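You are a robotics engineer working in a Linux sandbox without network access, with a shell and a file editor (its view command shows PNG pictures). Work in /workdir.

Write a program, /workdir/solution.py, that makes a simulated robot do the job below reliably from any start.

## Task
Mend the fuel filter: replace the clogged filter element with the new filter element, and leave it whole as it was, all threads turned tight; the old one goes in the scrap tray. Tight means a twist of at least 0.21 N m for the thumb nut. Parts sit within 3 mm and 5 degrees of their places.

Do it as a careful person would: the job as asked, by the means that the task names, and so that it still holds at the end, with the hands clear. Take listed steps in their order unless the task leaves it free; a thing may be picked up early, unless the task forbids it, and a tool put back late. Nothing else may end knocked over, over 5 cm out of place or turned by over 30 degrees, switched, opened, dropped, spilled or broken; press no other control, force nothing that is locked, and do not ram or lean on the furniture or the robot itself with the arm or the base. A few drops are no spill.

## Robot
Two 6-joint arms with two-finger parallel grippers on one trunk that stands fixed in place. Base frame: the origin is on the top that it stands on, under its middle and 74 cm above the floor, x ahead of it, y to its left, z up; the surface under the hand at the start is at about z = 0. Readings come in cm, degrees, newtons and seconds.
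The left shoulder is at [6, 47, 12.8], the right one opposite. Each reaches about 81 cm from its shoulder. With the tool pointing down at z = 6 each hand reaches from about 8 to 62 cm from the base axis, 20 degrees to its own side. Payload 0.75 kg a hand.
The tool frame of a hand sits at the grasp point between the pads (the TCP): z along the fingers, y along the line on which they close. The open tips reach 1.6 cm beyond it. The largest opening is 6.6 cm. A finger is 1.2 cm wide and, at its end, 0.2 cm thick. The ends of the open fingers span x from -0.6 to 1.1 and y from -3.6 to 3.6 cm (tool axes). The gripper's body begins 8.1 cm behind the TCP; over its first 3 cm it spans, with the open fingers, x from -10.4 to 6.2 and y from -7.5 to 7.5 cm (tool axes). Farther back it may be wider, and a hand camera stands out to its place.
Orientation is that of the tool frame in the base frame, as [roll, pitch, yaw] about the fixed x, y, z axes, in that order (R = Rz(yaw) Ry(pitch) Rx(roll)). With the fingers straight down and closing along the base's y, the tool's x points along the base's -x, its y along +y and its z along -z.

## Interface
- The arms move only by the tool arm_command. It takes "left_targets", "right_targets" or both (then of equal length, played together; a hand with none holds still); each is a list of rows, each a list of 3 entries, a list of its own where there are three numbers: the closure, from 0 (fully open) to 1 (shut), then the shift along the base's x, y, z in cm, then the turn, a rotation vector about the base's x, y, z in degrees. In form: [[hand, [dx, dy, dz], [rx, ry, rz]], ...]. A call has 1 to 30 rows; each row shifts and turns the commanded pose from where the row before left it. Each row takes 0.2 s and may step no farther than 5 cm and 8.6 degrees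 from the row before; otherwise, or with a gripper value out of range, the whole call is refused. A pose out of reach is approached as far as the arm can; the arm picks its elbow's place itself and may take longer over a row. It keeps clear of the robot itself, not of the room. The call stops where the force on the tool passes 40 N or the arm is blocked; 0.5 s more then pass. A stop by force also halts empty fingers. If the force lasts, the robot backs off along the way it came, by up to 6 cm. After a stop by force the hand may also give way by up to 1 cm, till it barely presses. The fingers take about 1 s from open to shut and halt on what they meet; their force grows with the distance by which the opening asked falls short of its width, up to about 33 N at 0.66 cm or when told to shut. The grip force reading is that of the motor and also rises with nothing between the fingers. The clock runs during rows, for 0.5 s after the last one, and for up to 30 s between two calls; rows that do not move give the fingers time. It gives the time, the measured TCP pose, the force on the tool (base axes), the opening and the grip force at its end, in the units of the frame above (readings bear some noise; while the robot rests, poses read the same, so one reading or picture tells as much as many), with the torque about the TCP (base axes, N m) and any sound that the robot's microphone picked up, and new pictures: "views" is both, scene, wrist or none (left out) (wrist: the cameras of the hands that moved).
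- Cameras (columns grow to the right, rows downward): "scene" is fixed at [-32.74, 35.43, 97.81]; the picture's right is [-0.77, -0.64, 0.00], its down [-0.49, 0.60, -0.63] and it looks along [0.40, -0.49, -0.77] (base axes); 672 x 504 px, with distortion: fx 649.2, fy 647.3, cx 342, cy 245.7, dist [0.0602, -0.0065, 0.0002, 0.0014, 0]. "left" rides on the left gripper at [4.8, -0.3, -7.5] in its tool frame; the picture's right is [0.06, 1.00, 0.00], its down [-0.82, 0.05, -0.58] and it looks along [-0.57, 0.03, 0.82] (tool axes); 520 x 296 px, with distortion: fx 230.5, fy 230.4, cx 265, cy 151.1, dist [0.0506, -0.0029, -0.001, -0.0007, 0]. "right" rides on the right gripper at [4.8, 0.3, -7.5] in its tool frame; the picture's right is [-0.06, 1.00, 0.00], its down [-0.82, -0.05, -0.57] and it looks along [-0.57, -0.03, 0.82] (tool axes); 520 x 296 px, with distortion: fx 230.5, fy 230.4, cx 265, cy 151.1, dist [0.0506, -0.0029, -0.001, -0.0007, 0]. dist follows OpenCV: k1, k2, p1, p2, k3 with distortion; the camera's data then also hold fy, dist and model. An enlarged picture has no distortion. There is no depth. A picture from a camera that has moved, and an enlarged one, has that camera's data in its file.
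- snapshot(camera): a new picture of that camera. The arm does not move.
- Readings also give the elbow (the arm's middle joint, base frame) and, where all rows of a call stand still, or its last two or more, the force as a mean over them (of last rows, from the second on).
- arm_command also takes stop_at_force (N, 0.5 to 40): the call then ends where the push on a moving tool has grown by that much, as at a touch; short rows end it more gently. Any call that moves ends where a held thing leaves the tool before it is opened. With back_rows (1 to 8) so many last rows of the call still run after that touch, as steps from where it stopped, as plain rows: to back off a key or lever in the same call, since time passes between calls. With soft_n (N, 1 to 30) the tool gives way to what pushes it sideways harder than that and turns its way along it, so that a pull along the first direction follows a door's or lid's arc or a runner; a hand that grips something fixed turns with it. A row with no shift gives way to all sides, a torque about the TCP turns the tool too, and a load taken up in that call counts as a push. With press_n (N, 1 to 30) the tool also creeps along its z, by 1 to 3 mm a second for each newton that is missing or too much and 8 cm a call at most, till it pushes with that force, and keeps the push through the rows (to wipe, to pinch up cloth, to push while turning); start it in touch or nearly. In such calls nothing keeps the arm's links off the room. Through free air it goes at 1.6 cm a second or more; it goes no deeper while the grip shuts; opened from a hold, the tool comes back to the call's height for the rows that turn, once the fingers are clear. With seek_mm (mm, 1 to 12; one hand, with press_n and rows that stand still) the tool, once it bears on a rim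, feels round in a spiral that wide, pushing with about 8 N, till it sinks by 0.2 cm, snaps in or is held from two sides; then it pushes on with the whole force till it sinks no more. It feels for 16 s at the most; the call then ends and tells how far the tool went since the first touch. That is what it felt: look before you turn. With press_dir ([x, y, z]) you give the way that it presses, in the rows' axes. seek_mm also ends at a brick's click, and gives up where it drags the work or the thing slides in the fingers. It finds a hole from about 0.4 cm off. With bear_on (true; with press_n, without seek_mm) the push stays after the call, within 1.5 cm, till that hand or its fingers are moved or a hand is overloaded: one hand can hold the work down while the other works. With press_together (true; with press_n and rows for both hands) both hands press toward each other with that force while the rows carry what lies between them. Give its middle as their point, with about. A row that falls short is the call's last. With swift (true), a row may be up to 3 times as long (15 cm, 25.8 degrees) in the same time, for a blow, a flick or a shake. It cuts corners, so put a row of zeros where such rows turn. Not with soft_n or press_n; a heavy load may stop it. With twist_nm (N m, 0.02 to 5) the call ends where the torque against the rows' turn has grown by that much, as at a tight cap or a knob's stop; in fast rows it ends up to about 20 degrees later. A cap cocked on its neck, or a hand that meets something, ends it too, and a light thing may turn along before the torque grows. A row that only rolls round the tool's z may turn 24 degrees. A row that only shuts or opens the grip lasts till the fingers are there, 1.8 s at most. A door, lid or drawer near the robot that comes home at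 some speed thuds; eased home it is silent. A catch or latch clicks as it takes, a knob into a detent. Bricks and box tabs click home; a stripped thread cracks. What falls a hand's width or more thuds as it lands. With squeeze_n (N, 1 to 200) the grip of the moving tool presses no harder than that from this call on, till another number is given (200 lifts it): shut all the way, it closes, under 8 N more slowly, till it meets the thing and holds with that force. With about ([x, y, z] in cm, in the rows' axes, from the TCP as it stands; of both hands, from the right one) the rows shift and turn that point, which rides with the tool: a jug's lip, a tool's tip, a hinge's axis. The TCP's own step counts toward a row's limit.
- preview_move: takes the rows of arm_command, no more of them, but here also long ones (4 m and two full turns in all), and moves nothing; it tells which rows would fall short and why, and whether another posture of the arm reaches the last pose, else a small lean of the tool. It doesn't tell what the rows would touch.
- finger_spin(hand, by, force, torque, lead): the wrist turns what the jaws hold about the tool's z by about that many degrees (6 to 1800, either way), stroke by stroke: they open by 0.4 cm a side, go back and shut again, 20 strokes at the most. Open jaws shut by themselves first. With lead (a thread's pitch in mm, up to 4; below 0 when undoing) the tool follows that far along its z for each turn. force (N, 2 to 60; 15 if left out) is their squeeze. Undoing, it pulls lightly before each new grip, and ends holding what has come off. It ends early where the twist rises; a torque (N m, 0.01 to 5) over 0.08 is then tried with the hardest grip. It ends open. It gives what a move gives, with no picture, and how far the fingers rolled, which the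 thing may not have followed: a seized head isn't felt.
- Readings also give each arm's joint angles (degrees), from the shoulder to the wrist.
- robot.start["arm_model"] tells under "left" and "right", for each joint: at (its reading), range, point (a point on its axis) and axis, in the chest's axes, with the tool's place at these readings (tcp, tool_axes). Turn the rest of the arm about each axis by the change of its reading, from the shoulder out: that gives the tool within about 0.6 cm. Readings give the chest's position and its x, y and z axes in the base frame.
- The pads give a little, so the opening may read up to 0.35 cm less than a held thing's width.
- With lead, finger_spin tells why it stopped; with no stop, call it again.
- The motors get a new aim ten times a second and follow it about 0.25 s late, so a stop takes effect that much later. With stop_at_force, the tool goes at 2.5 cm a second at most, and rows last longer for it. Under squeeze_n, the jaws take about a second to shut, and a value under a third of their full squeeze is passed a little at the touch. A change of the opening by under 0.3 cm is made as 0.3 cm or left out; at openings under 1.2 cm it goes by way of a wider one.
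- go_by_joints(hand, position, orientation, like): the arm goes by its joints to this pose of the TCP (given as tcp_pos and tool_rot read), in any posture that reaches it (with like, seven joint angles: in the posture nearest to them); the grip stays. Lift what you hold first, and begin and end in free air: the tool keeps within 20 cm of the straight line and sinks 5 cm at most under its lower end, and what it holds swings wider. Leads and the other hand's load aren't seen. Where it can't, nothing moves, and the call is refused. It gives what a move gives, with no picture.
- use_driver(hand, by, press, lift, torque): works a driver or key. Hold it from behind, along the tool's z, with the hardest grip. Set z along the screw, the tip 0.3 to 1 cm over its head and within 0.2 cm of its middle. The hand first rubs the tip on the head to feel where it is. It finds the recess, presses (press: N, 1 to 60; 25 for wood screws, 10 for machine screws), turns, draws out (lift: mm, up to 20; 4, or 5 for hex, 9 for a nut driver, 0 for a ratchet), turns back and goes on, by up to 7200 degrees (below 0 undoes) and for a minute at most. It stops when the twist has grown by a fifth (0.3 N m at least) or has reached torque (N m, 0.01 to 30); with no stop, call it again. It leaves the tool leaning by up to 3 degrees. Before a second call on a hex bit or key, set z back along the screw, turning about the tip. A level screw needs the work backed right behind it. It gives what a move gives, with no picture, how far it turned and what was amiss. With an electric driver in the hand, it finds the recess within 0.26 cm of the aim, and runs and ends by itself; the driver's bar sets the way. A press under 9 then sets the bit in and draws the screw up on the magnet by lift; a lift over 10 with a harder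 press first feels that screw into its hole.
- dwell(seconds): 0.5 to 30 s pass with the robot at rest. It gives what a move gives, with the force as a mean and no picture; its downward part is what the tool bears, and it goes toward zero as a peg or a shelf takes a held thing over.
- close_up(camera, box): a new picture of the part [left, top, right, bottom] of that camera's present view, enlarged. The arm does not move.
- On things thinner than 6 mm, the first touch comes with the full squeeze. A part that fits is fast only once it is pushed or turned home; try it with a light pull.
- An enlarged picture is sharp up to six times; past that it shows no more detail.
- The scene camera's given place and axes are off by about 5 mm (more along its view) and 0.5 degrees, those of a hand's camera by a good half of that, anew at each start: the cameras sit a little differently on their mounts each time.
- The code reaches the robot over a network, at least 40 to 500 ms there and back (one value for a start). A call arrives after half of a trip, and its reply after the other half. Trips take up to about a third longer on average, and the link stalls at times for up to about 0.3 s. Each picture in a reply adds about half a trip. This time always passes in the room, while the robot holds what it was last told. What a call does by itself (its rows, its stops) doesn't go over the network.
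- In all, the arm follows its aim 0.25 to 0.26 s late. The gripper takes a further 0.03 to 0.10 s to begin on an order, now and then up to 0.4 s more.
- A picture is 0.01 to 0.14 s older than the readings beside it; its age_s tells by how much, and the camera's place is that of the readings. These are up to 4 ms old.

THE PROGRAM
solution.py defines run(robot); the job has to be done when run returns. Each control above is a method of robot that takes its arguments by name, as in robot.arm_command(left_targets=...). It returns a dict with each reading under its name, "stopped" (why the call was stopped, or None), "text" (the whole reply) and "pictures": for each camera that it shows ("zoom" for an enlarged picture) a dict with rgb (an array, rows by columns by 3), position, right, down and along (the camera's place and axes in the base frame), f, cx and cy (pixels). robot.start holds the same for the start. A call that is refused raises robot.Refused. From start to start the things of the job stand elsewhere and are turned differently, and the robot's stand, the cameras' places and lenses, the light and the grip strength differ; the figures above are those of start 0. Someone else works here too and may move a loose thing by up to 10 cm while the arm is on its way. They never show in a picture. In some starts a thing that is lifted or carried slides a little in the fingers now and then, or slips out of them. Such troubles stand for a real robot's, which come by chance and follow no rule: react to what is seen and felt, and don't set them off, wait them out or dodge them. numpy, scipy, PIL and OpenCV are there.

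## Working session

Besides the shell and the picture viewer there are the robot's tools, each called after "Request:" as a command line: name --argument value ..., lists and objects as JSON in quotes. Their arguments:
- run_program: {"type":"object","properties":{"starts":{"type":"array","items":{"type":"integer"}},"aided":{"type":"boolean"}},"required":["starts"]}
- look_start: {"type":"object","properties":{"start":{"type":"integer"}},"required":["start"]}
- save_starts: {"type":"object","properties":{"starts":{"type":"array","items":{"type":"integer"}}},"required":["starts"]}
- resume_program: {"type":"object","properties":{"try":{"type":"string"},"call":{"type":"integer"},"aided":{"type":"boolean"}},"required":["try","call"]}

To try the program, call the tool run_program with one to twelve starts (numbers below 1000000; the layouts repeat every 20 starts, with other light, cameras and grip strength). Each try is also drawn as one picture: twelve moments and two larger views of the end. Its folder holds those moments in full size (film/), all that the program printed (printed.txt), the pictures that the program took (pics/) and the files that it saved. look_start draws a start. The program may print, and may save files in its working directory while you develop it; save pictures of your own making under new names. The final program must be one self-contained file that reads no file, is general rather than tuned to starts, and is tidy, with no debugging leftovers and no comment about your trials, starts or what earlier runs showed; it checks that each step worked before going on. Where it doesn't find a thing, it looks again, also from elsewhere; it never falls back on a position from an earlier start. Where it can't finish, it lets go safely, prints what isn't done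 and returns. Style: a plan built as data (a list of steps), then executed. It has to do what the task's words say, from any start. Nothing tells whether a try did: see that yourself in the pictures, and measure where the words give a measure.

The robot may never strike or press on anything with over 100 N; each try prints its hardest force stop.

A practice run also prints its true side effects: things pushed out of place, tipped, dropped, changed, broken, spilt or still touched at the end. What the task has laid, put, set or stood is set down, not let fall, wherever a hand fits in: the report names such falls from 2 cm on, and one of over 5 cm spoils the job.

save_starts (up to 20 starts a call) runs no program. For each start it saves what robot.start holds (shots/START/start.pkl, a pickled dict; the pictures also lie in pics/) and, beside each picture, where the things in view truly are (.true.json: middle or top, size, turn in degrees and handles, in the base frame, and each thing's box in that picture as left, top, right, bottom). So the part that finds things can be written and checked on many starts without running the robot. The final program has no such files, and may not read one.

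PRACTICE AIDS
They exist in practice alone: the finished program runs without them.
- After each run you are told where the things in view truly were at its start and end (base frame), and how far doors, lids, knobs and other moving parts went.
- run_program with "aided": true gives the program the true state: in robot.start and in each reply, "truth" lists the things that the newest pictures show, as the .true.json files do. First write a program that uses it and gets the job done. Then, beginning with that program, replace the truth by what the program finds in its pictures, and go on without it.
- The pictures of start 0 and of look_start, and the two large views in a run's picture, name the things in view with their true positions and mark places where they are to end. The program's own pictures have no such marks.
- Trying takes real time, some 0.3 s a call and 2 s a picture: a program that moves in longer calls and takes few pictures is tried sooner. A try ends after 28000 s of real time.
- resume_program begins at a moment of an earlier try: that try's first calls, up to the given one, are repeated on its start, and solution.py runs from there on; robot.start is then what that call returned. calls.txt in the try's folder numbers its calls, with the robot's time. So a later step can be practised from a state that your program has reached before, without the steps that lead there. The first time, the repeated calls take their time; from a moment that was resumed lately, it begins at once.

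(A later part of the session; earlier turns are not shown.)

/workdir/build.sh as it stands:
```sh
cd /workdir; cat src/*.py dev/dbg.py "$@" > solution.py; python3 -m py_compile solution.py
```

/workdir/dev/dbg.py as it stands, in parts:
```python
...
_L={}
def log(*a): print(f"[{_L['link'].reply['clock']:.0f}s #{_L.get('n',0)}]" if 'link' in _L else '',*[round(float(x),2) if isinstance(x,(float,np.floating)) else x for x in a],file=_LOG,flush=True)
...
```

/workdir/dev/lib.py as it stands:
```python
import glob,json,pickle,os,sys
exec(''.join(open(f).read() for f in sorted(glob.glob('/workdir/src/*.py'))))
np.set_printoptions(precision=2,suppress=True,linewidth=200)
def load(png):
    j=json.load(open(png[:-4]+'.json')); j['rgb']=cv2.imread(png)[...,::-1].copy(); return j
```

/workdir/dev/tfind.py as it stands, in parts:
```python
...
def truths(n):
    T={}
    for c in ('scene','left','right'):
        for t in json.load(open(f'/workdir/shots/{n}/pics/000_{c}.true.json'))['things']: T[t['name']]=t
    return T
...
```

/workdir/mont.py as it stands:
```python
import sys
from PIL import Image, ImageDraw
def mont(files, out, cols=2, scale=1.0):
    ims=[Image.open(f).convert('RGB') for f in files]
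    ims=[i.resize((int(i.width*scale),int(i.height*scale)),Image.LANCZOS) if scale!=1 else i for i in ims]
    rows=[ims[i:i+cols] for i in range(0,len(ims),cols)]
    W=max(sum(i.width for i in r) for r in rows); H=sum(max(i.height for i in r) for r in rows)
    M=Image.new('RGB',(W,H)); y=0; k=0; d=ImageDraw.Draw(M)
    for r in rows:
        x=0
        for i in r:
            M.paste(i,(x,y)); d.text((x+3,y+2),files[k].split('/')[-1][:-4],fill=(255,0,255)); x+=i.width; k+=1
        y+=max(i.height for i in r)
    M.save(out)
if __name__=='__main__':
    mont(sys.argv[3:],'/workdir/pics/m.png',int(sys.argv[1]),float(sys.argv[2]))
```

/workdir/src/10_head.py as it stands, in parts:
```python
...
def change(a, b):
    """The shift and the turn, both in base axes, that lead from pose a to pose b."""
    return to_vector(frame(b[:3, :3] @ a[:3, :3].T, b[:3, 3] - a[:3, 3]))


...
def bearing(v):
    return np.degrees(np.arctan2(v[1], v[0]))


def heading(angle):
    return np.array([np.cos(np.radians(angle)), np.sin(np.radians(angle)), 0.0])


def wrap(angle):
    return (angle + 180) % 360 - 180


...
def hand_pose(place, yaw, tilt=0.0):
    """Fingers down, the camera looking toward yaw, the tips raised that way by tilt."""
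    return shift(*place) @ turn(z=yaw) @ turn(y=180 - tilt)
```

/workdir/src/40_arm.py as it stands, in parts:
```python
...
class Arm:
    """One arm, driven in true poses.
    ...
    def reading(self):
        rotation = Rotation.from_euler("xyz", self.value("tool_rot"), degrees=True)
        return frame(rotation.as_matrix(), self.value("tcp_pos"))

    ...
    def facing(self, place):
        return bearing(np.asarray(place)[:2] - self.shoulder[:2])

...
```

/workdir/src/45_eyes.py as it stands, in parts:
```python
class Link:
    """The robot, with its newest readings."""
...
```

View /workdir/pics/m.png

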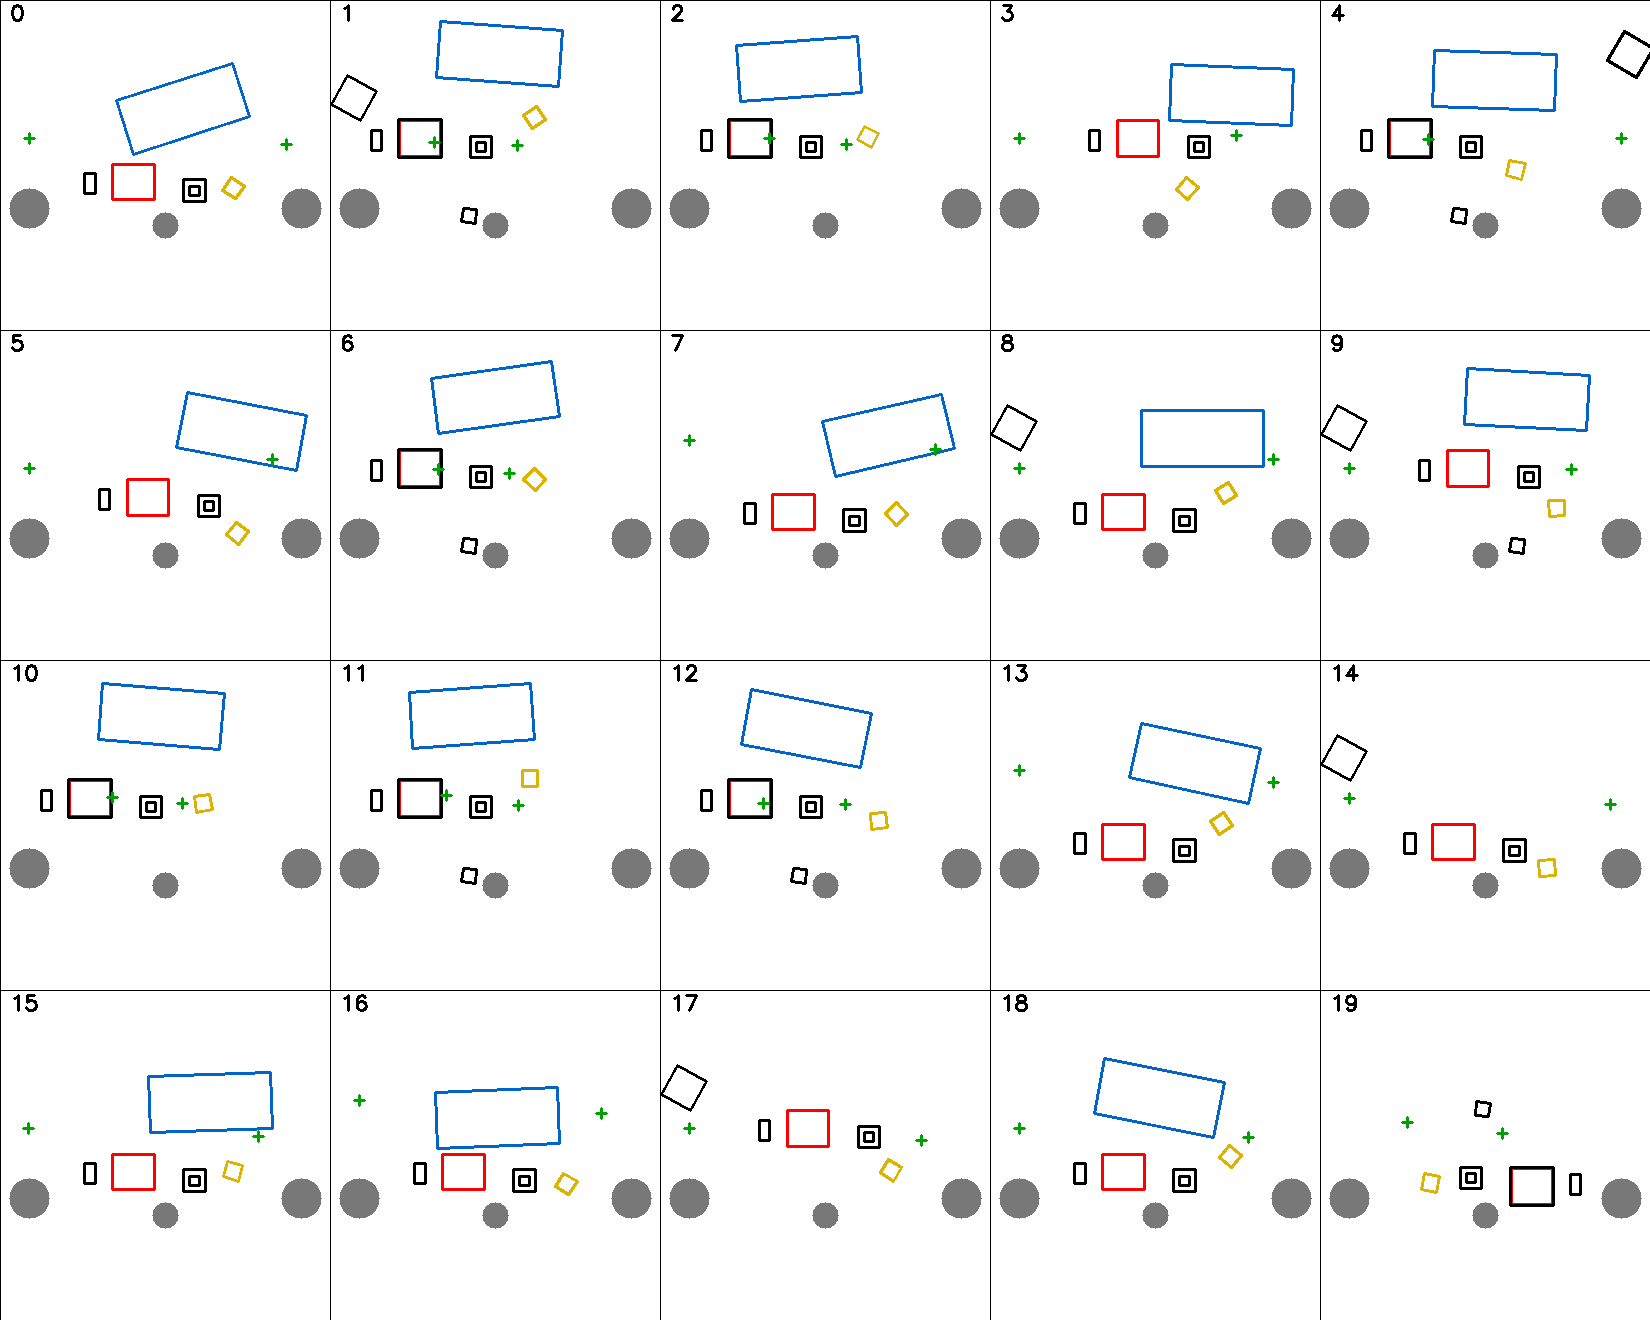

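```bash
cd /workdir && python3 - <<'E'
exec(open('/workdir/dev/tfind.py').read().split("if __name__")[0])
for n in range(20):
    T=truths(n); T.update({k:v for k,v in truths(n+20).items() if k not in T})
    f=np.array(T['thumb nut']['centre'][:2]); e=np.array(T['new filter element']['centre'][:2]) if 'new filter element' in T else None
    l=T.get('leaflet')
    print(n,f,T['thumb nut']['yaw'],'new',e,'dR %.0f dL %.0f'%(norm(e-(6,-47)),norm(e-(6,47))),'leaf',l and (l['centre'][:2],l['yaw']),'tray',T['scrap']['top'][:2],T['scrap']['yaw'],[(k,v['centre'][:2]) for k,v in T.items() if k in('valve pack','ball bearing','duct tape')])
E
```

```text
0 [ 12. -10.] -90.0 new [ 12.9 -23.5] dR 24 dL 71 leaf ([40.3, -6.0], -72.0) tray [15.0, 11.0] -90.0 [('duct tape', [44.0, -65.0]), ('valve pack', [14.4, 26.0])]
1 [27.  5.] -90.0 new [ 37.2 -13.5] dR 46 dL 68 leaf ([59.1, -1.4], -94.0) tray [30.0, 26.0] -90.0 [('valve pack', [29.4, 41.0]), ('ball bearing', [3.4, 9.0])]
2 [27.  5.] -90.0 new [ 30.6 -14.7] dR 41 dL 66 leaf ([54.0, 9.1], -86.0) tray [30.0, 26.0] -90.0 [('valve pack', [29.4, 41.0]), ('ball bearing', [3.4, 9.0]), ('duct tape', [59.0, -50.0])]
3 [ 27. -15.] -90.0 new [ 12.7 -10.9] dR 37 dL 58 leaf ([45.0, -26.3], -92.0) tray [30.0, 6.0] -90.0 [('valve pack', [29.4, 21.0])]
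4 [27.  5.] -90.0 new [ 19.2 -10.4] dR 39 dL 59 leaf ([50.0, -3.0], -92.0) tray [30.0, 26.0] -90.0 [('valve pack', [29.4, 41.0]), ('ball bearing', [3.4, 9.0]), ('duct tape', [59.0, -50.0])]
5 [ 17. -15.] -90.0 new [  7.7 -24.8] dR 22 dL 72 leaf ([42.8, -26.3], -101.0) tray [20.0, 6.0] -90.0 [('valve pack', [19.4, 21.0])]
6 [27.  5.] -90.0 new [ 26.2 -13.5] dR 39 dL 64 leaf ([54.5, 0.1], -82.0) tray [30.0, 26.0] -90.0 [('valve pack', [29.4, 41.0]), ('ball bearing', [3.4, 9.0]), ('duct tape', [59.0, -50.0])]
7 [ 12. -10.] -90.0 new [ 14.3 -24.4] dR 24 dL 72 leaf ([41.5, -21.7], -77.0) tray [15.0, 11.0] -90.0 [('duct tape', [44.0, -65.0]), ('valve pack', [14.4, 26.0])]
8 [ 12. -10.] -90.0 new [ 21.5 -24.3] dR 27 dL 73 leaf ([40.4, -16.1], -90.0) tray [15.0, 11.0] -90.0 [('duct tape', [44.0, -65.0]), ('valve pack', [14.4, 26.0])]
9 [ 27. -15.] -90.0 new [ 16.3 -24.6] dR 25 dL 72 leaf ([53.7, -14.4], -93.0) tray [30.0, 6.0] -90.0 [('valve pack', [29.4, 21.0]), ('ball bearing', [3.4, -11.0])]
10 [27.  5.] -90.0 new [ 28.4 -13.1] dR 41 dL 64 leaf ([58.3, 1.5], -95.0) tray [30.0, 26.0] -90.0 [('valve pack', [29.4, 41.0]), ('ball bearing', [3.4, 9.0]), ('duct tape', [59.0, -50.0])]
11 [27.  5.] -90.0 new [ 36.9 -11.9] dR 47 dL 67 leaf ([58.4, 8.2], -86.0) tray [30.0, 26.0] -90.0 [('valve pack', [29.4, 41.0]), ('ball bearing', [3.4, 9.0])]
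12 [27.  5.] -90.0 new [ 22.3 -18.3] dR 33 dL 67 leaf ([54.0, 6.6], -101.0) tray [30.0, 26.0] -90.0 [('valve pack', [29.4, 41.0]), ('ball bearing', [3.4, 9.0])]
13 [ 12. -10.] -90.0 new [ 21.4 -22.8] dR 29 dL 71 leaf ([42.2, -13.7], -102.0) tray [15.0, 11.0] -90.0 [('duct tape', [44.0, -65.0]), ('valve pack', [14.4, 26.0])]
14 [ 12. -10.] -90.0 new [  6.1 -21.2] dR 26 dL 68 leaf ([41.7, -3.5], -99.0) tray [15.0, 11.0] -90.0 [('valve pack', [14.4, 26.0]), ('duct tape', [44.0, -65.0])]
15 [ 12. -10.] -90.0 new [ 15.2 -23.4] dR 25 dL 71 leaf ([39.0, -15.6], -88.0) tray [15.0, 11.0] -90.0 [('valve pack', [14.4, 26.0]), ('duct tape', [44.0, -65.0])]
16 [ 12. -10.] -90.0 new [ 10.9 -24.4] dR 23 dL 72 leaf ([33.6, -0.6], -88.0) tray [15.0, 11.0] -90.0 [('duct tape', [44.0, -65.0]), ('valve pack', [14.4, 26.0])]
17 [ 27. -15.] -90.0 new [ 15.6 -22.6] dR 26 dL 70 leaf ([52.8, -8.5], -94.0) tray [30.0, 6.0] -90.0 [('valve pack', [29.4, 21.0]), ('ball bearing', [3.4, -11.0])]
18 [ 12. -10.] -90.0 new [ 20.5 -26. ] dR 26 dL 74 leaf ([40.5, -1.3], -101.0) tray [15.0, 11.0] -90.0 [('valve pack', [14.4, 26.0]), ('duct tape', [44.0, -65.0])]
19 [13.  5.] 90.0 new [11.2 18.9] dR 66 dL 29 leaf None tray [10.0, -16.0] 90.0 [('ball bearing', [36.6, 1.0]), ('valve pack', [10.6, -31.0])]
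```

```bash
cd /workdir && ls runs/017_start9/pics/*.png runs/018_start9/pics/*.png runs/019_start9/pics/*.png | sed 's/runs.//;s/_start9.pics//' | tr '\n' ' '; cat runs/018_start9/calls.txt | tail -70 | cut -c1-90 | grep -v arm_command
```

```text
017/110_right.png 017/118_zoom.png 017/119_zoom.png 017/120_zoom.png 017/132_zoom.png 017/137_right.png 017/138_zoom.png 017/159_zoom.png 017/160_right.png 017/173_zoom.png 017/177_right.png 017/182_zoom.png 017/185_zoom.png 017/188_zoom.png 017/189_zoom.png 018/190_zoom.png 018/207_zoom.png 018/208_right.png 018/219_zoom.png 018/223_zoom.png 018/227_zoom.png 018/230_zoom.png 018/233_zoom.png 018/236_zoom.png 018/242_right.png 018/243_zoom.png 018/244_zoom.png 018/252_right.png 018/260_right.png 018/261_zoom.png 019/263_zoom.png 019/290_zoom.png 019/293_zoom.png 019/297_zoom.png 019/315_zoom.png 019/339_zoom.png 019/342_zoom.png 019/363_zoom.png 019/364_zoom.png 152 233.3 s close_up
155 237.2 s close_up
156 237.4 s close_up
171 266.9 s close_up
172 267.1 s snapshot
182 279.5 s close_up
186 284.8 s close_up
189 289.1 s close_up
192 291.9 s close_up
195 295.5 s close_up
198 299.1 s close_up
203 304.6 s snapshot
204 304.8 s close_up
205 305.0 s close_up
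213 316.9 s snapshot
220 328.2 s snapshot
221 328.4 s close_up
```

```bash
cd /workdir && python3 mont.py 3 1 runs/017_start9/pics/{118_zoom,119_zoom,137_right,160_right,177_right,182_zoom,185_zoom,188_zoom}.png runs/018_start9/pics/{208_right,227_zoom,230_zoom,233_zoom,252_right,260_right}.png runs/019_start9/pics/297_zoom.png
```

```text
(no output)
```

View /workdir/pics/m.png

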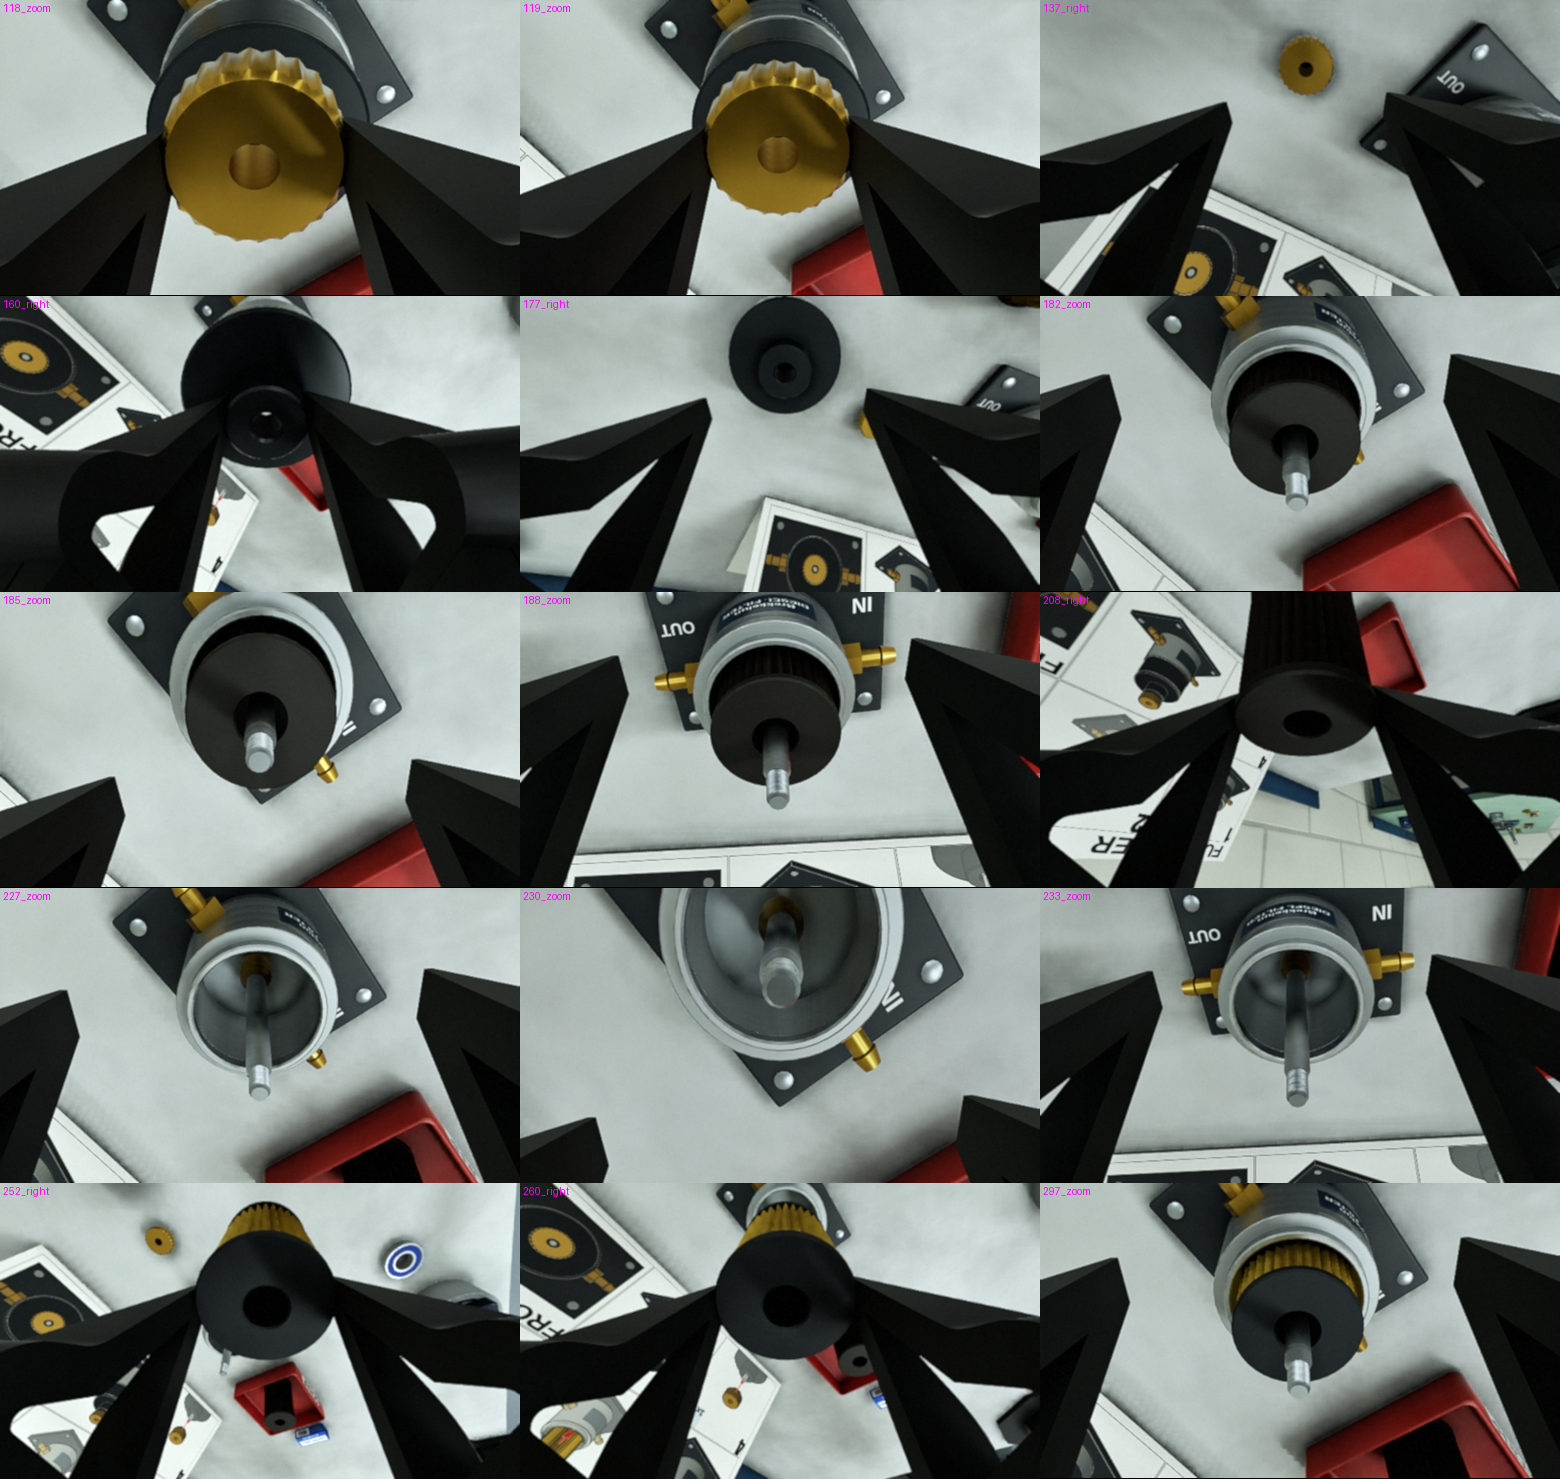

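```bash
cd /workdir && cat > dev/exp10.py <<'E'
def run(robot):
    L=Link(robot); _L['link']=L
    for side,places in (('right',((12,-10),(13,5),(14,0),(10,-10),(10,-16))),('left',((13,5),(12,-10)))):
        A=Arm(L,side)
        for p in places:
            for z in (15,):
                y=A.facing(p); o=[]
                for roll in range(-160,161,20):
                    mid=hand_pose((26,p[1],25),y); pre=hand_pose((26,p[1],25),y-roll); g=hand_pose((*p,z),y-roll)
                    rows=[]
                    for a,b in ((A.reading(),mid),(mid,pre),(pre,g)):
                        s=change(a,b); rows.append([0.3,s[:3].tolist(),s[3:].tolist()])
                    r=robot.preview_move(**{side+'_targets':rows})
                    log(side,p,z,roll,'look',round(wrap(y-roll-bearing(-np.array(p,float)))),r['text'][:260].replace('\n',' | '))
E
./build.sh dev/exp10.py
```

```text
bash: ./build.sh: Permission denied
```

Request:
run_program --starts '[0]' --aided true

```text
start 0: the program ran to its end; ended at 67 s after 58 calls; force stops 0; side effects: none; picture: runs/024_start0/film.png
truly, at the start (base frame, cm): new filter element middle [12.9, -23.5, 4.1], turned -125.0 degrees; filter cover middle [12.0, -10.0, 9.7], turned -90.0 degrees; thumb nut middle [12.0, -10.0, 13.5], turned -90.0 degrees; scrap top [15.0, 11.0, 0.4], turned -90.0 degrees; duct tape middle [44.0, -65.0, 2.4], turned -30.0 degrees; valve pack middle [14.4, 26.0, 1.1], turned 180.0 degrees; leaflet middle [40.3, -6.0, 13.3], turned -72.0 degrees
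truly, at the end (base frame, cm): new filter element middle [12.9, -23.5, 4.1], turned -125.0 degrees; filter cover middle [12.0, -10.0, 9.7], turned -90.0 degrees; thumb nut middle [12.0, -10.0, 13.5], turned -90.0 degrees; scrap top [15.0, 11.0, 0.4], turned -90.0 degrees; leaflet middle [40.3, -6.0, 13.3], turned -72.0 degrees; scrap tray middle [15.0, 11.0, 1.8], turned -90.0 degrees; valve pack middle [14.4, 26.0, 1.1], turned 180.0 degrees; ball bearing middle [-11.6, -6.0, 0.7], turned -97.0 degrees
```

```bash
cd /workdir && chmod +x build.sh && ./build.sh dev/exp10.py && tail -5 solution.py
```

```text
                    rows=[]
                    for a,b in ((A.reading(),mid),(mid,pre),(pre,g)):
                        s=change(a,b); rows.append([0.3,s[:3].tolist(),s[3:].tolist()])
                    r=robot.preview_move(**{side+'_targets':rows})
                    log(side,p,z,roll,'look',round(wrap(y-roll-bearing(-np.array(p,float)))),r['text'][:260].replace('\n',' | '))
```

Request:
run_program --starts '[0]' --aided true

```text
start 0: the program ran to its end; ended at 10 s after 119 calls; force stops 0; side effects: none; picture: runs/025_start0/film.png
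truly, at the start (base frame, cm): new filter element middle [12.9, -23.5, 4.1], turned -125.0 degrees; filter cover middle [12.0, -10.0, 9.7], turned -90.0 degrees; thumb nut middle [12.0, -10.0, 13.5], turned -90.0 degrees; scrap top [15.0, 11.0, 0.4], turned -90.0 degrees; duct tape middle [44.0, -65.0, 2.4], turned -30.0 degrees; valve pack middle [14.4, 26.0, 1.1], turned 180.0 degrees; leaflet middle [40.3, -6.0, 13.3], turned -72.0 degrees
truly, at the end (base frame, cm): new filter element middle [12.9, -23.5, 4.1], turned -125.0 degrees; filter cover middle [12.0, -10.0, 9.7], turned -90.0 degrees; thumb nut middle [12.0, -10.0, 13.5], turned -90.0 degrees; scrap top [15.0, 11.0, 0.4], turned -90.0 degrees; duct tape middle [44.0, -65.0, 2.4], turned -30.0 degrees; valve pack middle [14.4, 26.0, 1.1], turned 180.0 degrees; leaflet middle [40.3, -6.0, 13.3], turned -72.0 degrees
```

```bash
cd /workdir && head -3 runs/025_start0/log.txt | cut -c1-330; cut -d' ' -f3- runs/025_start0/log.txt | grep -iv "all .* reach\|every row" | cut -c1-230 | head -70
```

```text
[0s #0] right (12, -10) 15 -160 look 101 right hand would fall short: row 2 (row 2: joint 6 at its end (1 is at the shoulder); short by 0.2 cm and 3.0 degrees; another posture of the arm reaches the last pose)
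[0s #0] right (12, -10) 15 -140 look 81 every row is in reach
[0s #0] right (12, -10) 15 -120 look 61 every row is in reach
```

```bash
cd /workdir && grep -c "every row" runs/025_start0/log.txt; grep -v "every row" runs/025_start0/log.txt | cut -c9-200 | head -70; python3 - <<'E'
import pickle
s=pickle.load(open('/workdir/shots/0/start.pkl','rb')); print(s['arm_model']['right']['range'], s['arm_model']['right']['at'])
E
```

```text
82
right (12, -10) 15 -160 look 101 right hand would fall short: row 2 (row 2: joint 6 at its end (1 is at the shoulder); short by 0.2 cm and 3.0 degrees; another posture of the arm reaches the l
right (13, 5) 15 -160 look 41 right hand would fall short: row 1, 2, 3 (row 1: the arm is stretched; short by 5.5 cm and 9.0 degrees; another posture of the arm reaches the last pose)
right (13, 5) 15 -140 look 21 right hand would fall short: row 1, 2, 3 (row 1: the arm is stretched; short by 5.5 cm and 9.0 degrees; another posture of the arm reaches the last pose)
right (13, 5) 15 -120 look 1 right hand would fall short: row 1, 2, 3 (row 1: the arm is stretched; short by 5.5 cm and 9.0 degrees; another posture of the arm reaches the last pose)
right (13, 5) 15 -100 look -19 right hand would fall short: row 1, 2, 3 (row 1: the arm is stretched; short by 5.5 cm and 9.0 degrees; another posture of the arm reaches the last pose)
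right (13, 5) 15 -80 look -39 right hand would fall short: row 1, 2, 3 (row 1: the arm is stretched; short by 5.5 cm and 9.0 degrees; another posture of the arm reaches the last pose)
right (13, 5) 15 -60 look -59 right hand would fall short: row 1, 2, 3 (row 1: the arm is stretched; short by 5.5 cm and 9.0 degrees; another posture of the arm reaches the last pose)
right (13, 5) 15 -40 look -79 right hand would fall short: row 1, 2, 3 (row 1: the arm is stretched; short by 5.5 cm and 9.0 degrees; another posture of the arm reaches the last pose)
right (13, 5) 15 -20 look -99 right hand would fall short: row 1, 2, 3 (row 1: the arm is stretched; short by 5.5 cm and 9.0 degrees; another posture of the arm reaches the last pose)
right (13, 5) 15 0 look -119 right hand would fall short: row 1, 2, 3 (row 1: the arm is stretched; short by 5.5 cm and 9.0 degrees; another posture of the arm reaches the last pose)
right (13, 5) 15 20 look -139 right hand would fall short: row 1, 2, 3 (row 1: the arm is stretched; short by 5.5 cm and 9.0 degrees; another posture of the arm reaches the last pose)
right (13, 5) 15 40 look -159 right hand would fall short: row 1, 2, 3 (row 1: the arm is stretched; short by 5.5 cm and 9.0 degrees; another posture of the arm reaches the last pose)
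right (13, 5) 15 60 look -179 right hand would fall short: row 1, 2, 3 (row 1: the arm is stretched; short by 5.5 cm and 9.0 degrees; another posture of the arm reaches the last pose)
right (13, 5) 15 80 look 161 right hand would fall short: row 1, 2, 3 (row 1: the arm is stretched; short by 5.5 cm and 9.0 degrees; another posture of the arm reaches the last pose)
right (13, 5) 15 100 look 141 right hand would fall short: row 1, 2, 3 (row 1: the arm is stretched; short by 5.5 cm and 9.0 degrees; another posture of the arm reaches the last pose)
right (13, 5) 15 120 look 121 right hand would fall short: row 1, 2, 3 (row 1: the arm is stretched; short by 5.5 cm and 9.0 degrees; another posture of the arm reaches the last pose)
right (13, 5) 15 140 look 101 right hand would fall short: row 1, 2, 3 (row 1: the arm is stretched; short by 5.5 cm and 9.0 degrees; another posture of the arm reaches the last pose)
right (13, 5) 15 160 look 81 right hand would fall short: row 1, 2, 3 (row 1: the arm is stretched; short by 5.5 cm and 9.0 degrees; another posture of the arm reaches the last pose)
right (10, -10) 15 -160 look 109 right hand would fall short: row 2, 3 (row 2: joint 6 at its end (1 is at the shoulder); short by 0.1 cm and 7.0 degrees; another posture of the arm reaches th
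right (10, -16) 15 -160 look 121 right hand would fall short: row 2, 3 (row 2: joint 6 at its end (1 is at the shoulder); short by 0.2 cm and 10.0 degrees; another posture of the arm reaches t
left (12, -10) 15 -160 look -64 left hand would fall short: row 1, 2, 3 (row 1: the arm is stretched; short by 11.0 cm and 16.0 degrees; no clear posture reaches the last pose from here; it do
left (12, -10) 15 -140 look -84 left hand would fall short: row 1, 2, 3 (row 1: the arm is stretched; short by 11.0 cm and 16.0 degrees; no clear posture reaches the last pose from here; it do
left (12, -10) 15 -120 look -104 left hand would fall short: row 1, 2, 3 (row 1: the arm is stretched; short by 11.0 cm and 16.0 degrees; no clear posture reaches the last pose from here; it d
left (12, -10) 15 -100 look -124 left hand would fall short: row 1, 2, 3 (row 1: the arm is stretched; short by 11.0 cm and 16.0 degrees; no clear posture reaches the last pose from here; it d
left (12, -10) 15 -80 look -144 left hand would fall short: row 1, 2, 3 (row 1: the arm is stretched; short by 11.0 cm and 16.0 degrees; no clear posture reaches the last pose from here; it do
left (12, -10) 15 -60 look -164 left hand would fall short: row 1, 2, 3 (row 1: the arm is stretched; short by 11.0 cm and 16.0 degrees; no clear posture reaches the last pose from here; it do
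left (12, -10) 15 -40 look 176 left hand would fall short: row 1, 2, 3 (row 1: the arm is stretched; short by 11.0 cm and 16.0 degrees; no clear posture reaches the last pose from here; it doe
left (12, -10) 15 -20 look 156 left hand would fall short: row 1, 2, 3 (row 1: the arm is stretched; short by 11.0 cm and 16.0 degrees; no clear posture reaches the last pose from here; it doe
left (12, -10) 15 0 look 136 left hand would fall short: row 1, 2, 3 (row 1: the arm is stretched; short by 11.0 cm and 16.0 degrees; no clear posture reaches the last pose from here; it does 
left (12, -10) 15 20 look 116 left hand would fall short: row 1, 2, 3 (row 1: the arm is stretched; short by 11.0 cm and 16.0 degrees; no clear posture reaches the last pose from here; it does
left (12, -10) 15 40 look 96 left hand would fall short: row 1, 2, 3 (row 1: the arm is stretched; short by 11.0 cm and 16.0 degrees; no clear posture reaches the last pose from here; it does 
left (12, -10) 15 60 look 76 left hand would fall short: row 1, 2, 3 (row 1: the arm is stretched; short by 11.0 cm and 16.0 degrees; no clear posture reaches the last pose from here; it does 
left (12, -10) 15 80 look 56 left hand would fall short: row 1, 2, 3 (row 1: the arm is stretched; short by 11.0 cm and 16.0 degrees; no clear posture reaches the last pose from here; it does 
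left (12, -10) 15 100 look 36 left hand would fall short: row 1, 2, 3 (row 1: the arm is stretched; short by 11.0 cm and 16.0 degrees; no clear posture reaches the last pose from here; it does
left (12, -10) 15 120 look 16 left hand would fall short: row 1, 2, 3 (row 1: the arm is stretched; short by 11.0 cm and 16.0 degrees; no clear posture reaches the last pose from here; it does
left (12, -10) 15 140 look -4 left hand would fall short: row 1, 2, 3 (row 1: the arm is stretched; short by 11.0 cm and 16.0 degrees; no clear posture reaches the last pose from here; it does
left (12, -10) 15 160 look -24 left hand would fall short: row 1, 2, 3 (row 1: the arm is stretched; short by 11.0 cm and 16.0 degrees; no clear posture reaches the last pose from here; it doe
[[-175.0, 175.0], [-104.0, 70.0], [0.0, 0.0], [2.0, 178.0], [-175.0, 175.0], [-105.0, 126.0], [-175.0, 175.0]] [13.25, -21.66, 0.0, 93.24, 0.01, 109.42, 13.14]
```

```bash
cd /workdir && cat > dev/exp10.py <<'E'
def run(robot):
    L=Link(robot); _L['link']=L
    A=Arm(L,'left')
    for z in (3,15,24):
        for look in (0,20,45,-20,-45,90,-90,135):
            o=''
            for d in (14,13,12,11,10,9,8,7,6,5):
                p=d*heading(50)[:2]; y=A.facing(p); yaw=230+look
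                mid=hand_pose((22,20,22),y); pre=hand_pose((22,20,22),yaw); g=hand_pose((*p,z),yaw)
                rows=[]
                for a,b in ((A.reading(),mid),(mid,pre),(pre,g)):
                    s=change(a,b); rows.append([0.3,s[:3].tolist(),s[3:].tolist()])
                r=robot.preview_move(left_targets=rows)
                if 'every row' not in r['text']: o=f'{d} '+r['text'][:150]; break
            log(z,look,o)
E
./build.sh dev/exp10.py; python3 mont.py 2 1 shots/19/pics/000_scene.png shots/2/pics/000_scene.png shots/10/pics/000_scene.png runs/020_start9/film/06_478s.png
```

```text
(no output)
```

View /workdir/pics/m.png

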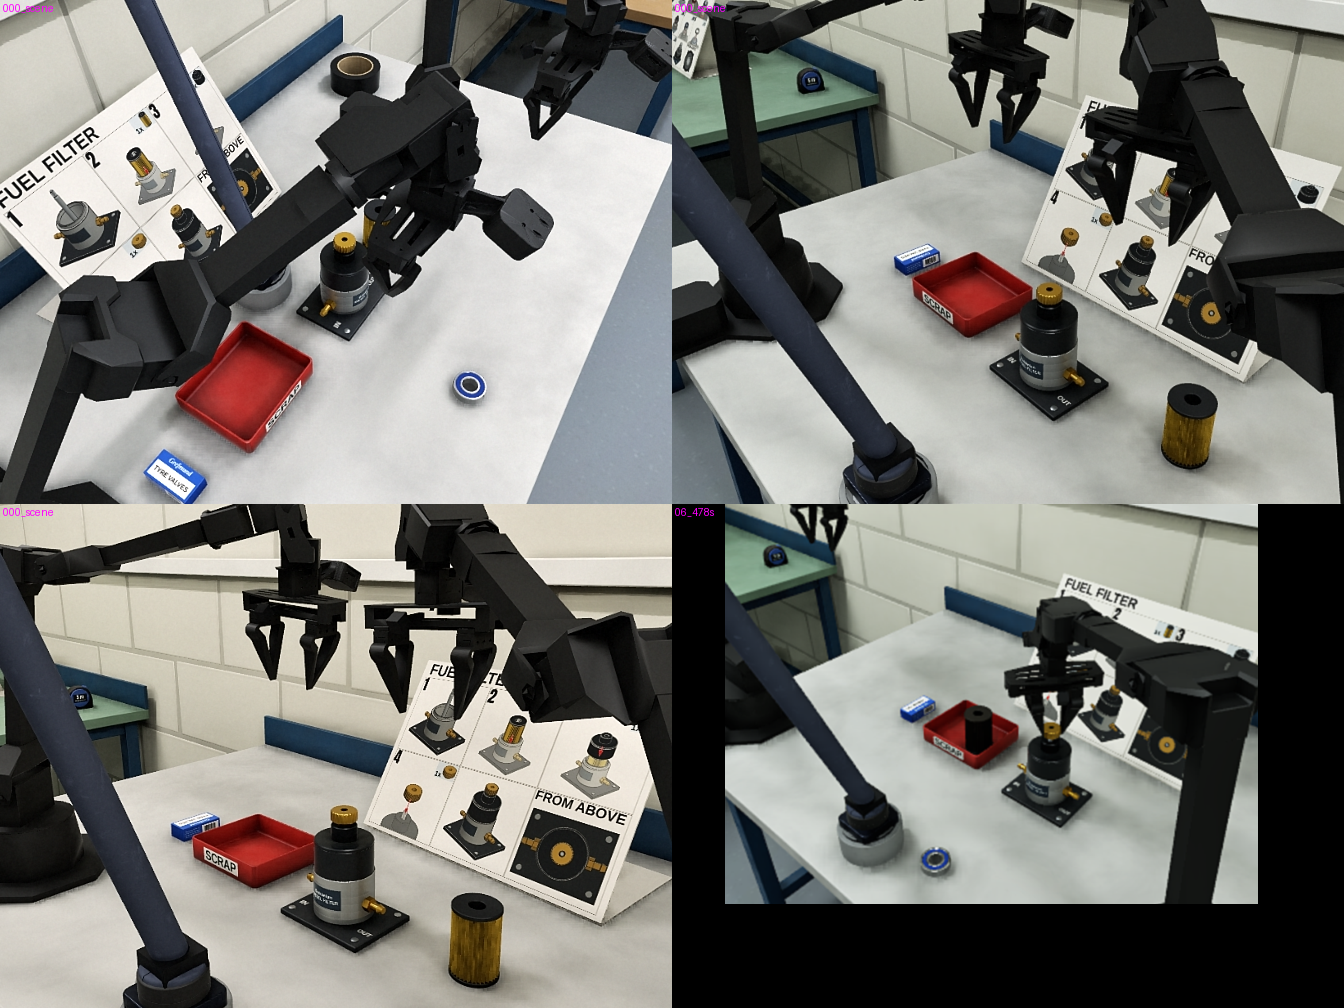

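Request:
run_program --starts '[0]' --aided true

```text
start 0: the program ran to its end; ended at 16 s after 202 calls; force stops 0; side effects: none; picture: runs/026_start0/film.png
truly, at the start (base frame, cm): new filter element middle [12.9, -23.5, 4.1], turned -125.0 degrees; filter cover middle [12.0, -10.0, 9.7], turned -90.0 degrees; thumb nut middle [12.0, -10.0, 13.5], turned -90.0 degrees; scrap top [15.0, 11.0, 0.4], turned -90.0 degrees; duct tape middle [44.0, -65.0, 2.4], turned -30.0 degrees; valve pack middle [14.4, 26.0, 1.1], turned 180.0 degrees; leaflet middle [40.3, -6.0, 13.3], turned -72.0 degrees
truly, at the end (base frame, cm): new filter element middle [12.9, -23.5, 4.1], turned -125.0 degrees; filter cover middle [12.0, -10.0, 9.7], turned -90.0 degrees; thumb nut middle [12.0, -10.0, 13.5], turned -90.0 degrees; scrap top [15.0, 11.0, 0.4], turned -90.0 degrees; duct tape middle [44.0, -65.0, 2.4], turned -30.0 degrees; valve pack middle [14.4, 26.0, 1.1], turned 180.0 degrees; leaflet middle [40.3, -6.0, 13.3], turned -72.0 degrees
```

```bash
cd /workdir && cut -c9-200 runs/026_start0/log.txt
```

```text
3 0 11 left hand would fall short: row 3 (row 3: the arm would meet the robot's body; short by 1.3 cm and 0.0 degrees; no clear posture reaches the last pose
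3 20 8 left hand would fall short: row 3 (row 3: the arm would meet the robot's body; short by 0.6 cm and 0.0 degrees; no clear posture reaches the last pose
3 45 8 left hand would fall short: row 3 (row 3: the arm would meet the robot's body; short by 0.9 cm and 0.0 degrees; no clear posture reaches the last pose
3 -20 11 left hand would fall short: row 3 (row 3: the arm would meet the robot's body; short by 0.9 cm and 0.0 degrees; no clear posture reaches the last pose
3 -45 8 left hand would fall short: row 3 (row 3: the arm would meet the robot's body; short by 1.1 cm and 0.0 degrees; no clear posture reaches the last pose
3 90 9 left hand would fall short: row 3 (row 3: the arm would meet the robot's body; short by 1.2 cm and 0.0 degrees; no clear posture reaches the last pose
3 -90 9 left hand would fall short: row 3 (row 3: the arm would meet the robot's body; short by 1.2 cm and 0.0 degrees; no clear posture reaches the last pose
3 135 9 left hand would fall short: row 3 (row 3: the arm would meet the robot's body; short by 0.4 cm and 0.0 degrees; no clear posture reaches the last pose
15 0 6 left hand would fall short: row 3 (row 3: the arm would meet the robot's body; short by 0.5 cm and 0.0 degrees; no clear posture reaches the last pose
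15 20 
15 45 5 left hand would fall short: row 3 (row 3: the arm would meet the robot's body; short by 0.7 cm and 0.0 degrees; no clear posture reaches the last pose
15 -20 8 left hand would fall short: row 3 (row 3: the arm would meet the robot's body; short by 0.7 cm and 0.0 degrees; no clear posture reaches the last pose
15 -45 6 left hand would fall short: row 3 (row 3: the arm would meet the robot's body; short by 1.1 cm and 0.0 degrees; no clear posture reaches the last pose
15 90 5 left hand would fall short: row 3 (row 3: the arm would meet the robot's body; short by 0.8 cm and 0.0 degrees; no clear posture reaches the last pose
15 -90 5 left hand would fall short: row 3 (row 3: the arm would meet the robot's body; short by 0.8 cm and 0.0 degrees; no clear posture reaches the last pose
15 135 
24 0 
24 20 
24 45 
24 -20 5 left hand would fall short: row 3 (row 3: the arm would meet the robot's body; short by 0.6 cm and 0.0 degrees; no clear posture reaches the last pose
24 -45 5 left hand would fall short: row 3 (row 3: the arm would meet the robot's body; short by 0.5 cm and 0.0 degrees; no clear posture reaches the last pose
24 90 
24 -90 
24 135 
```

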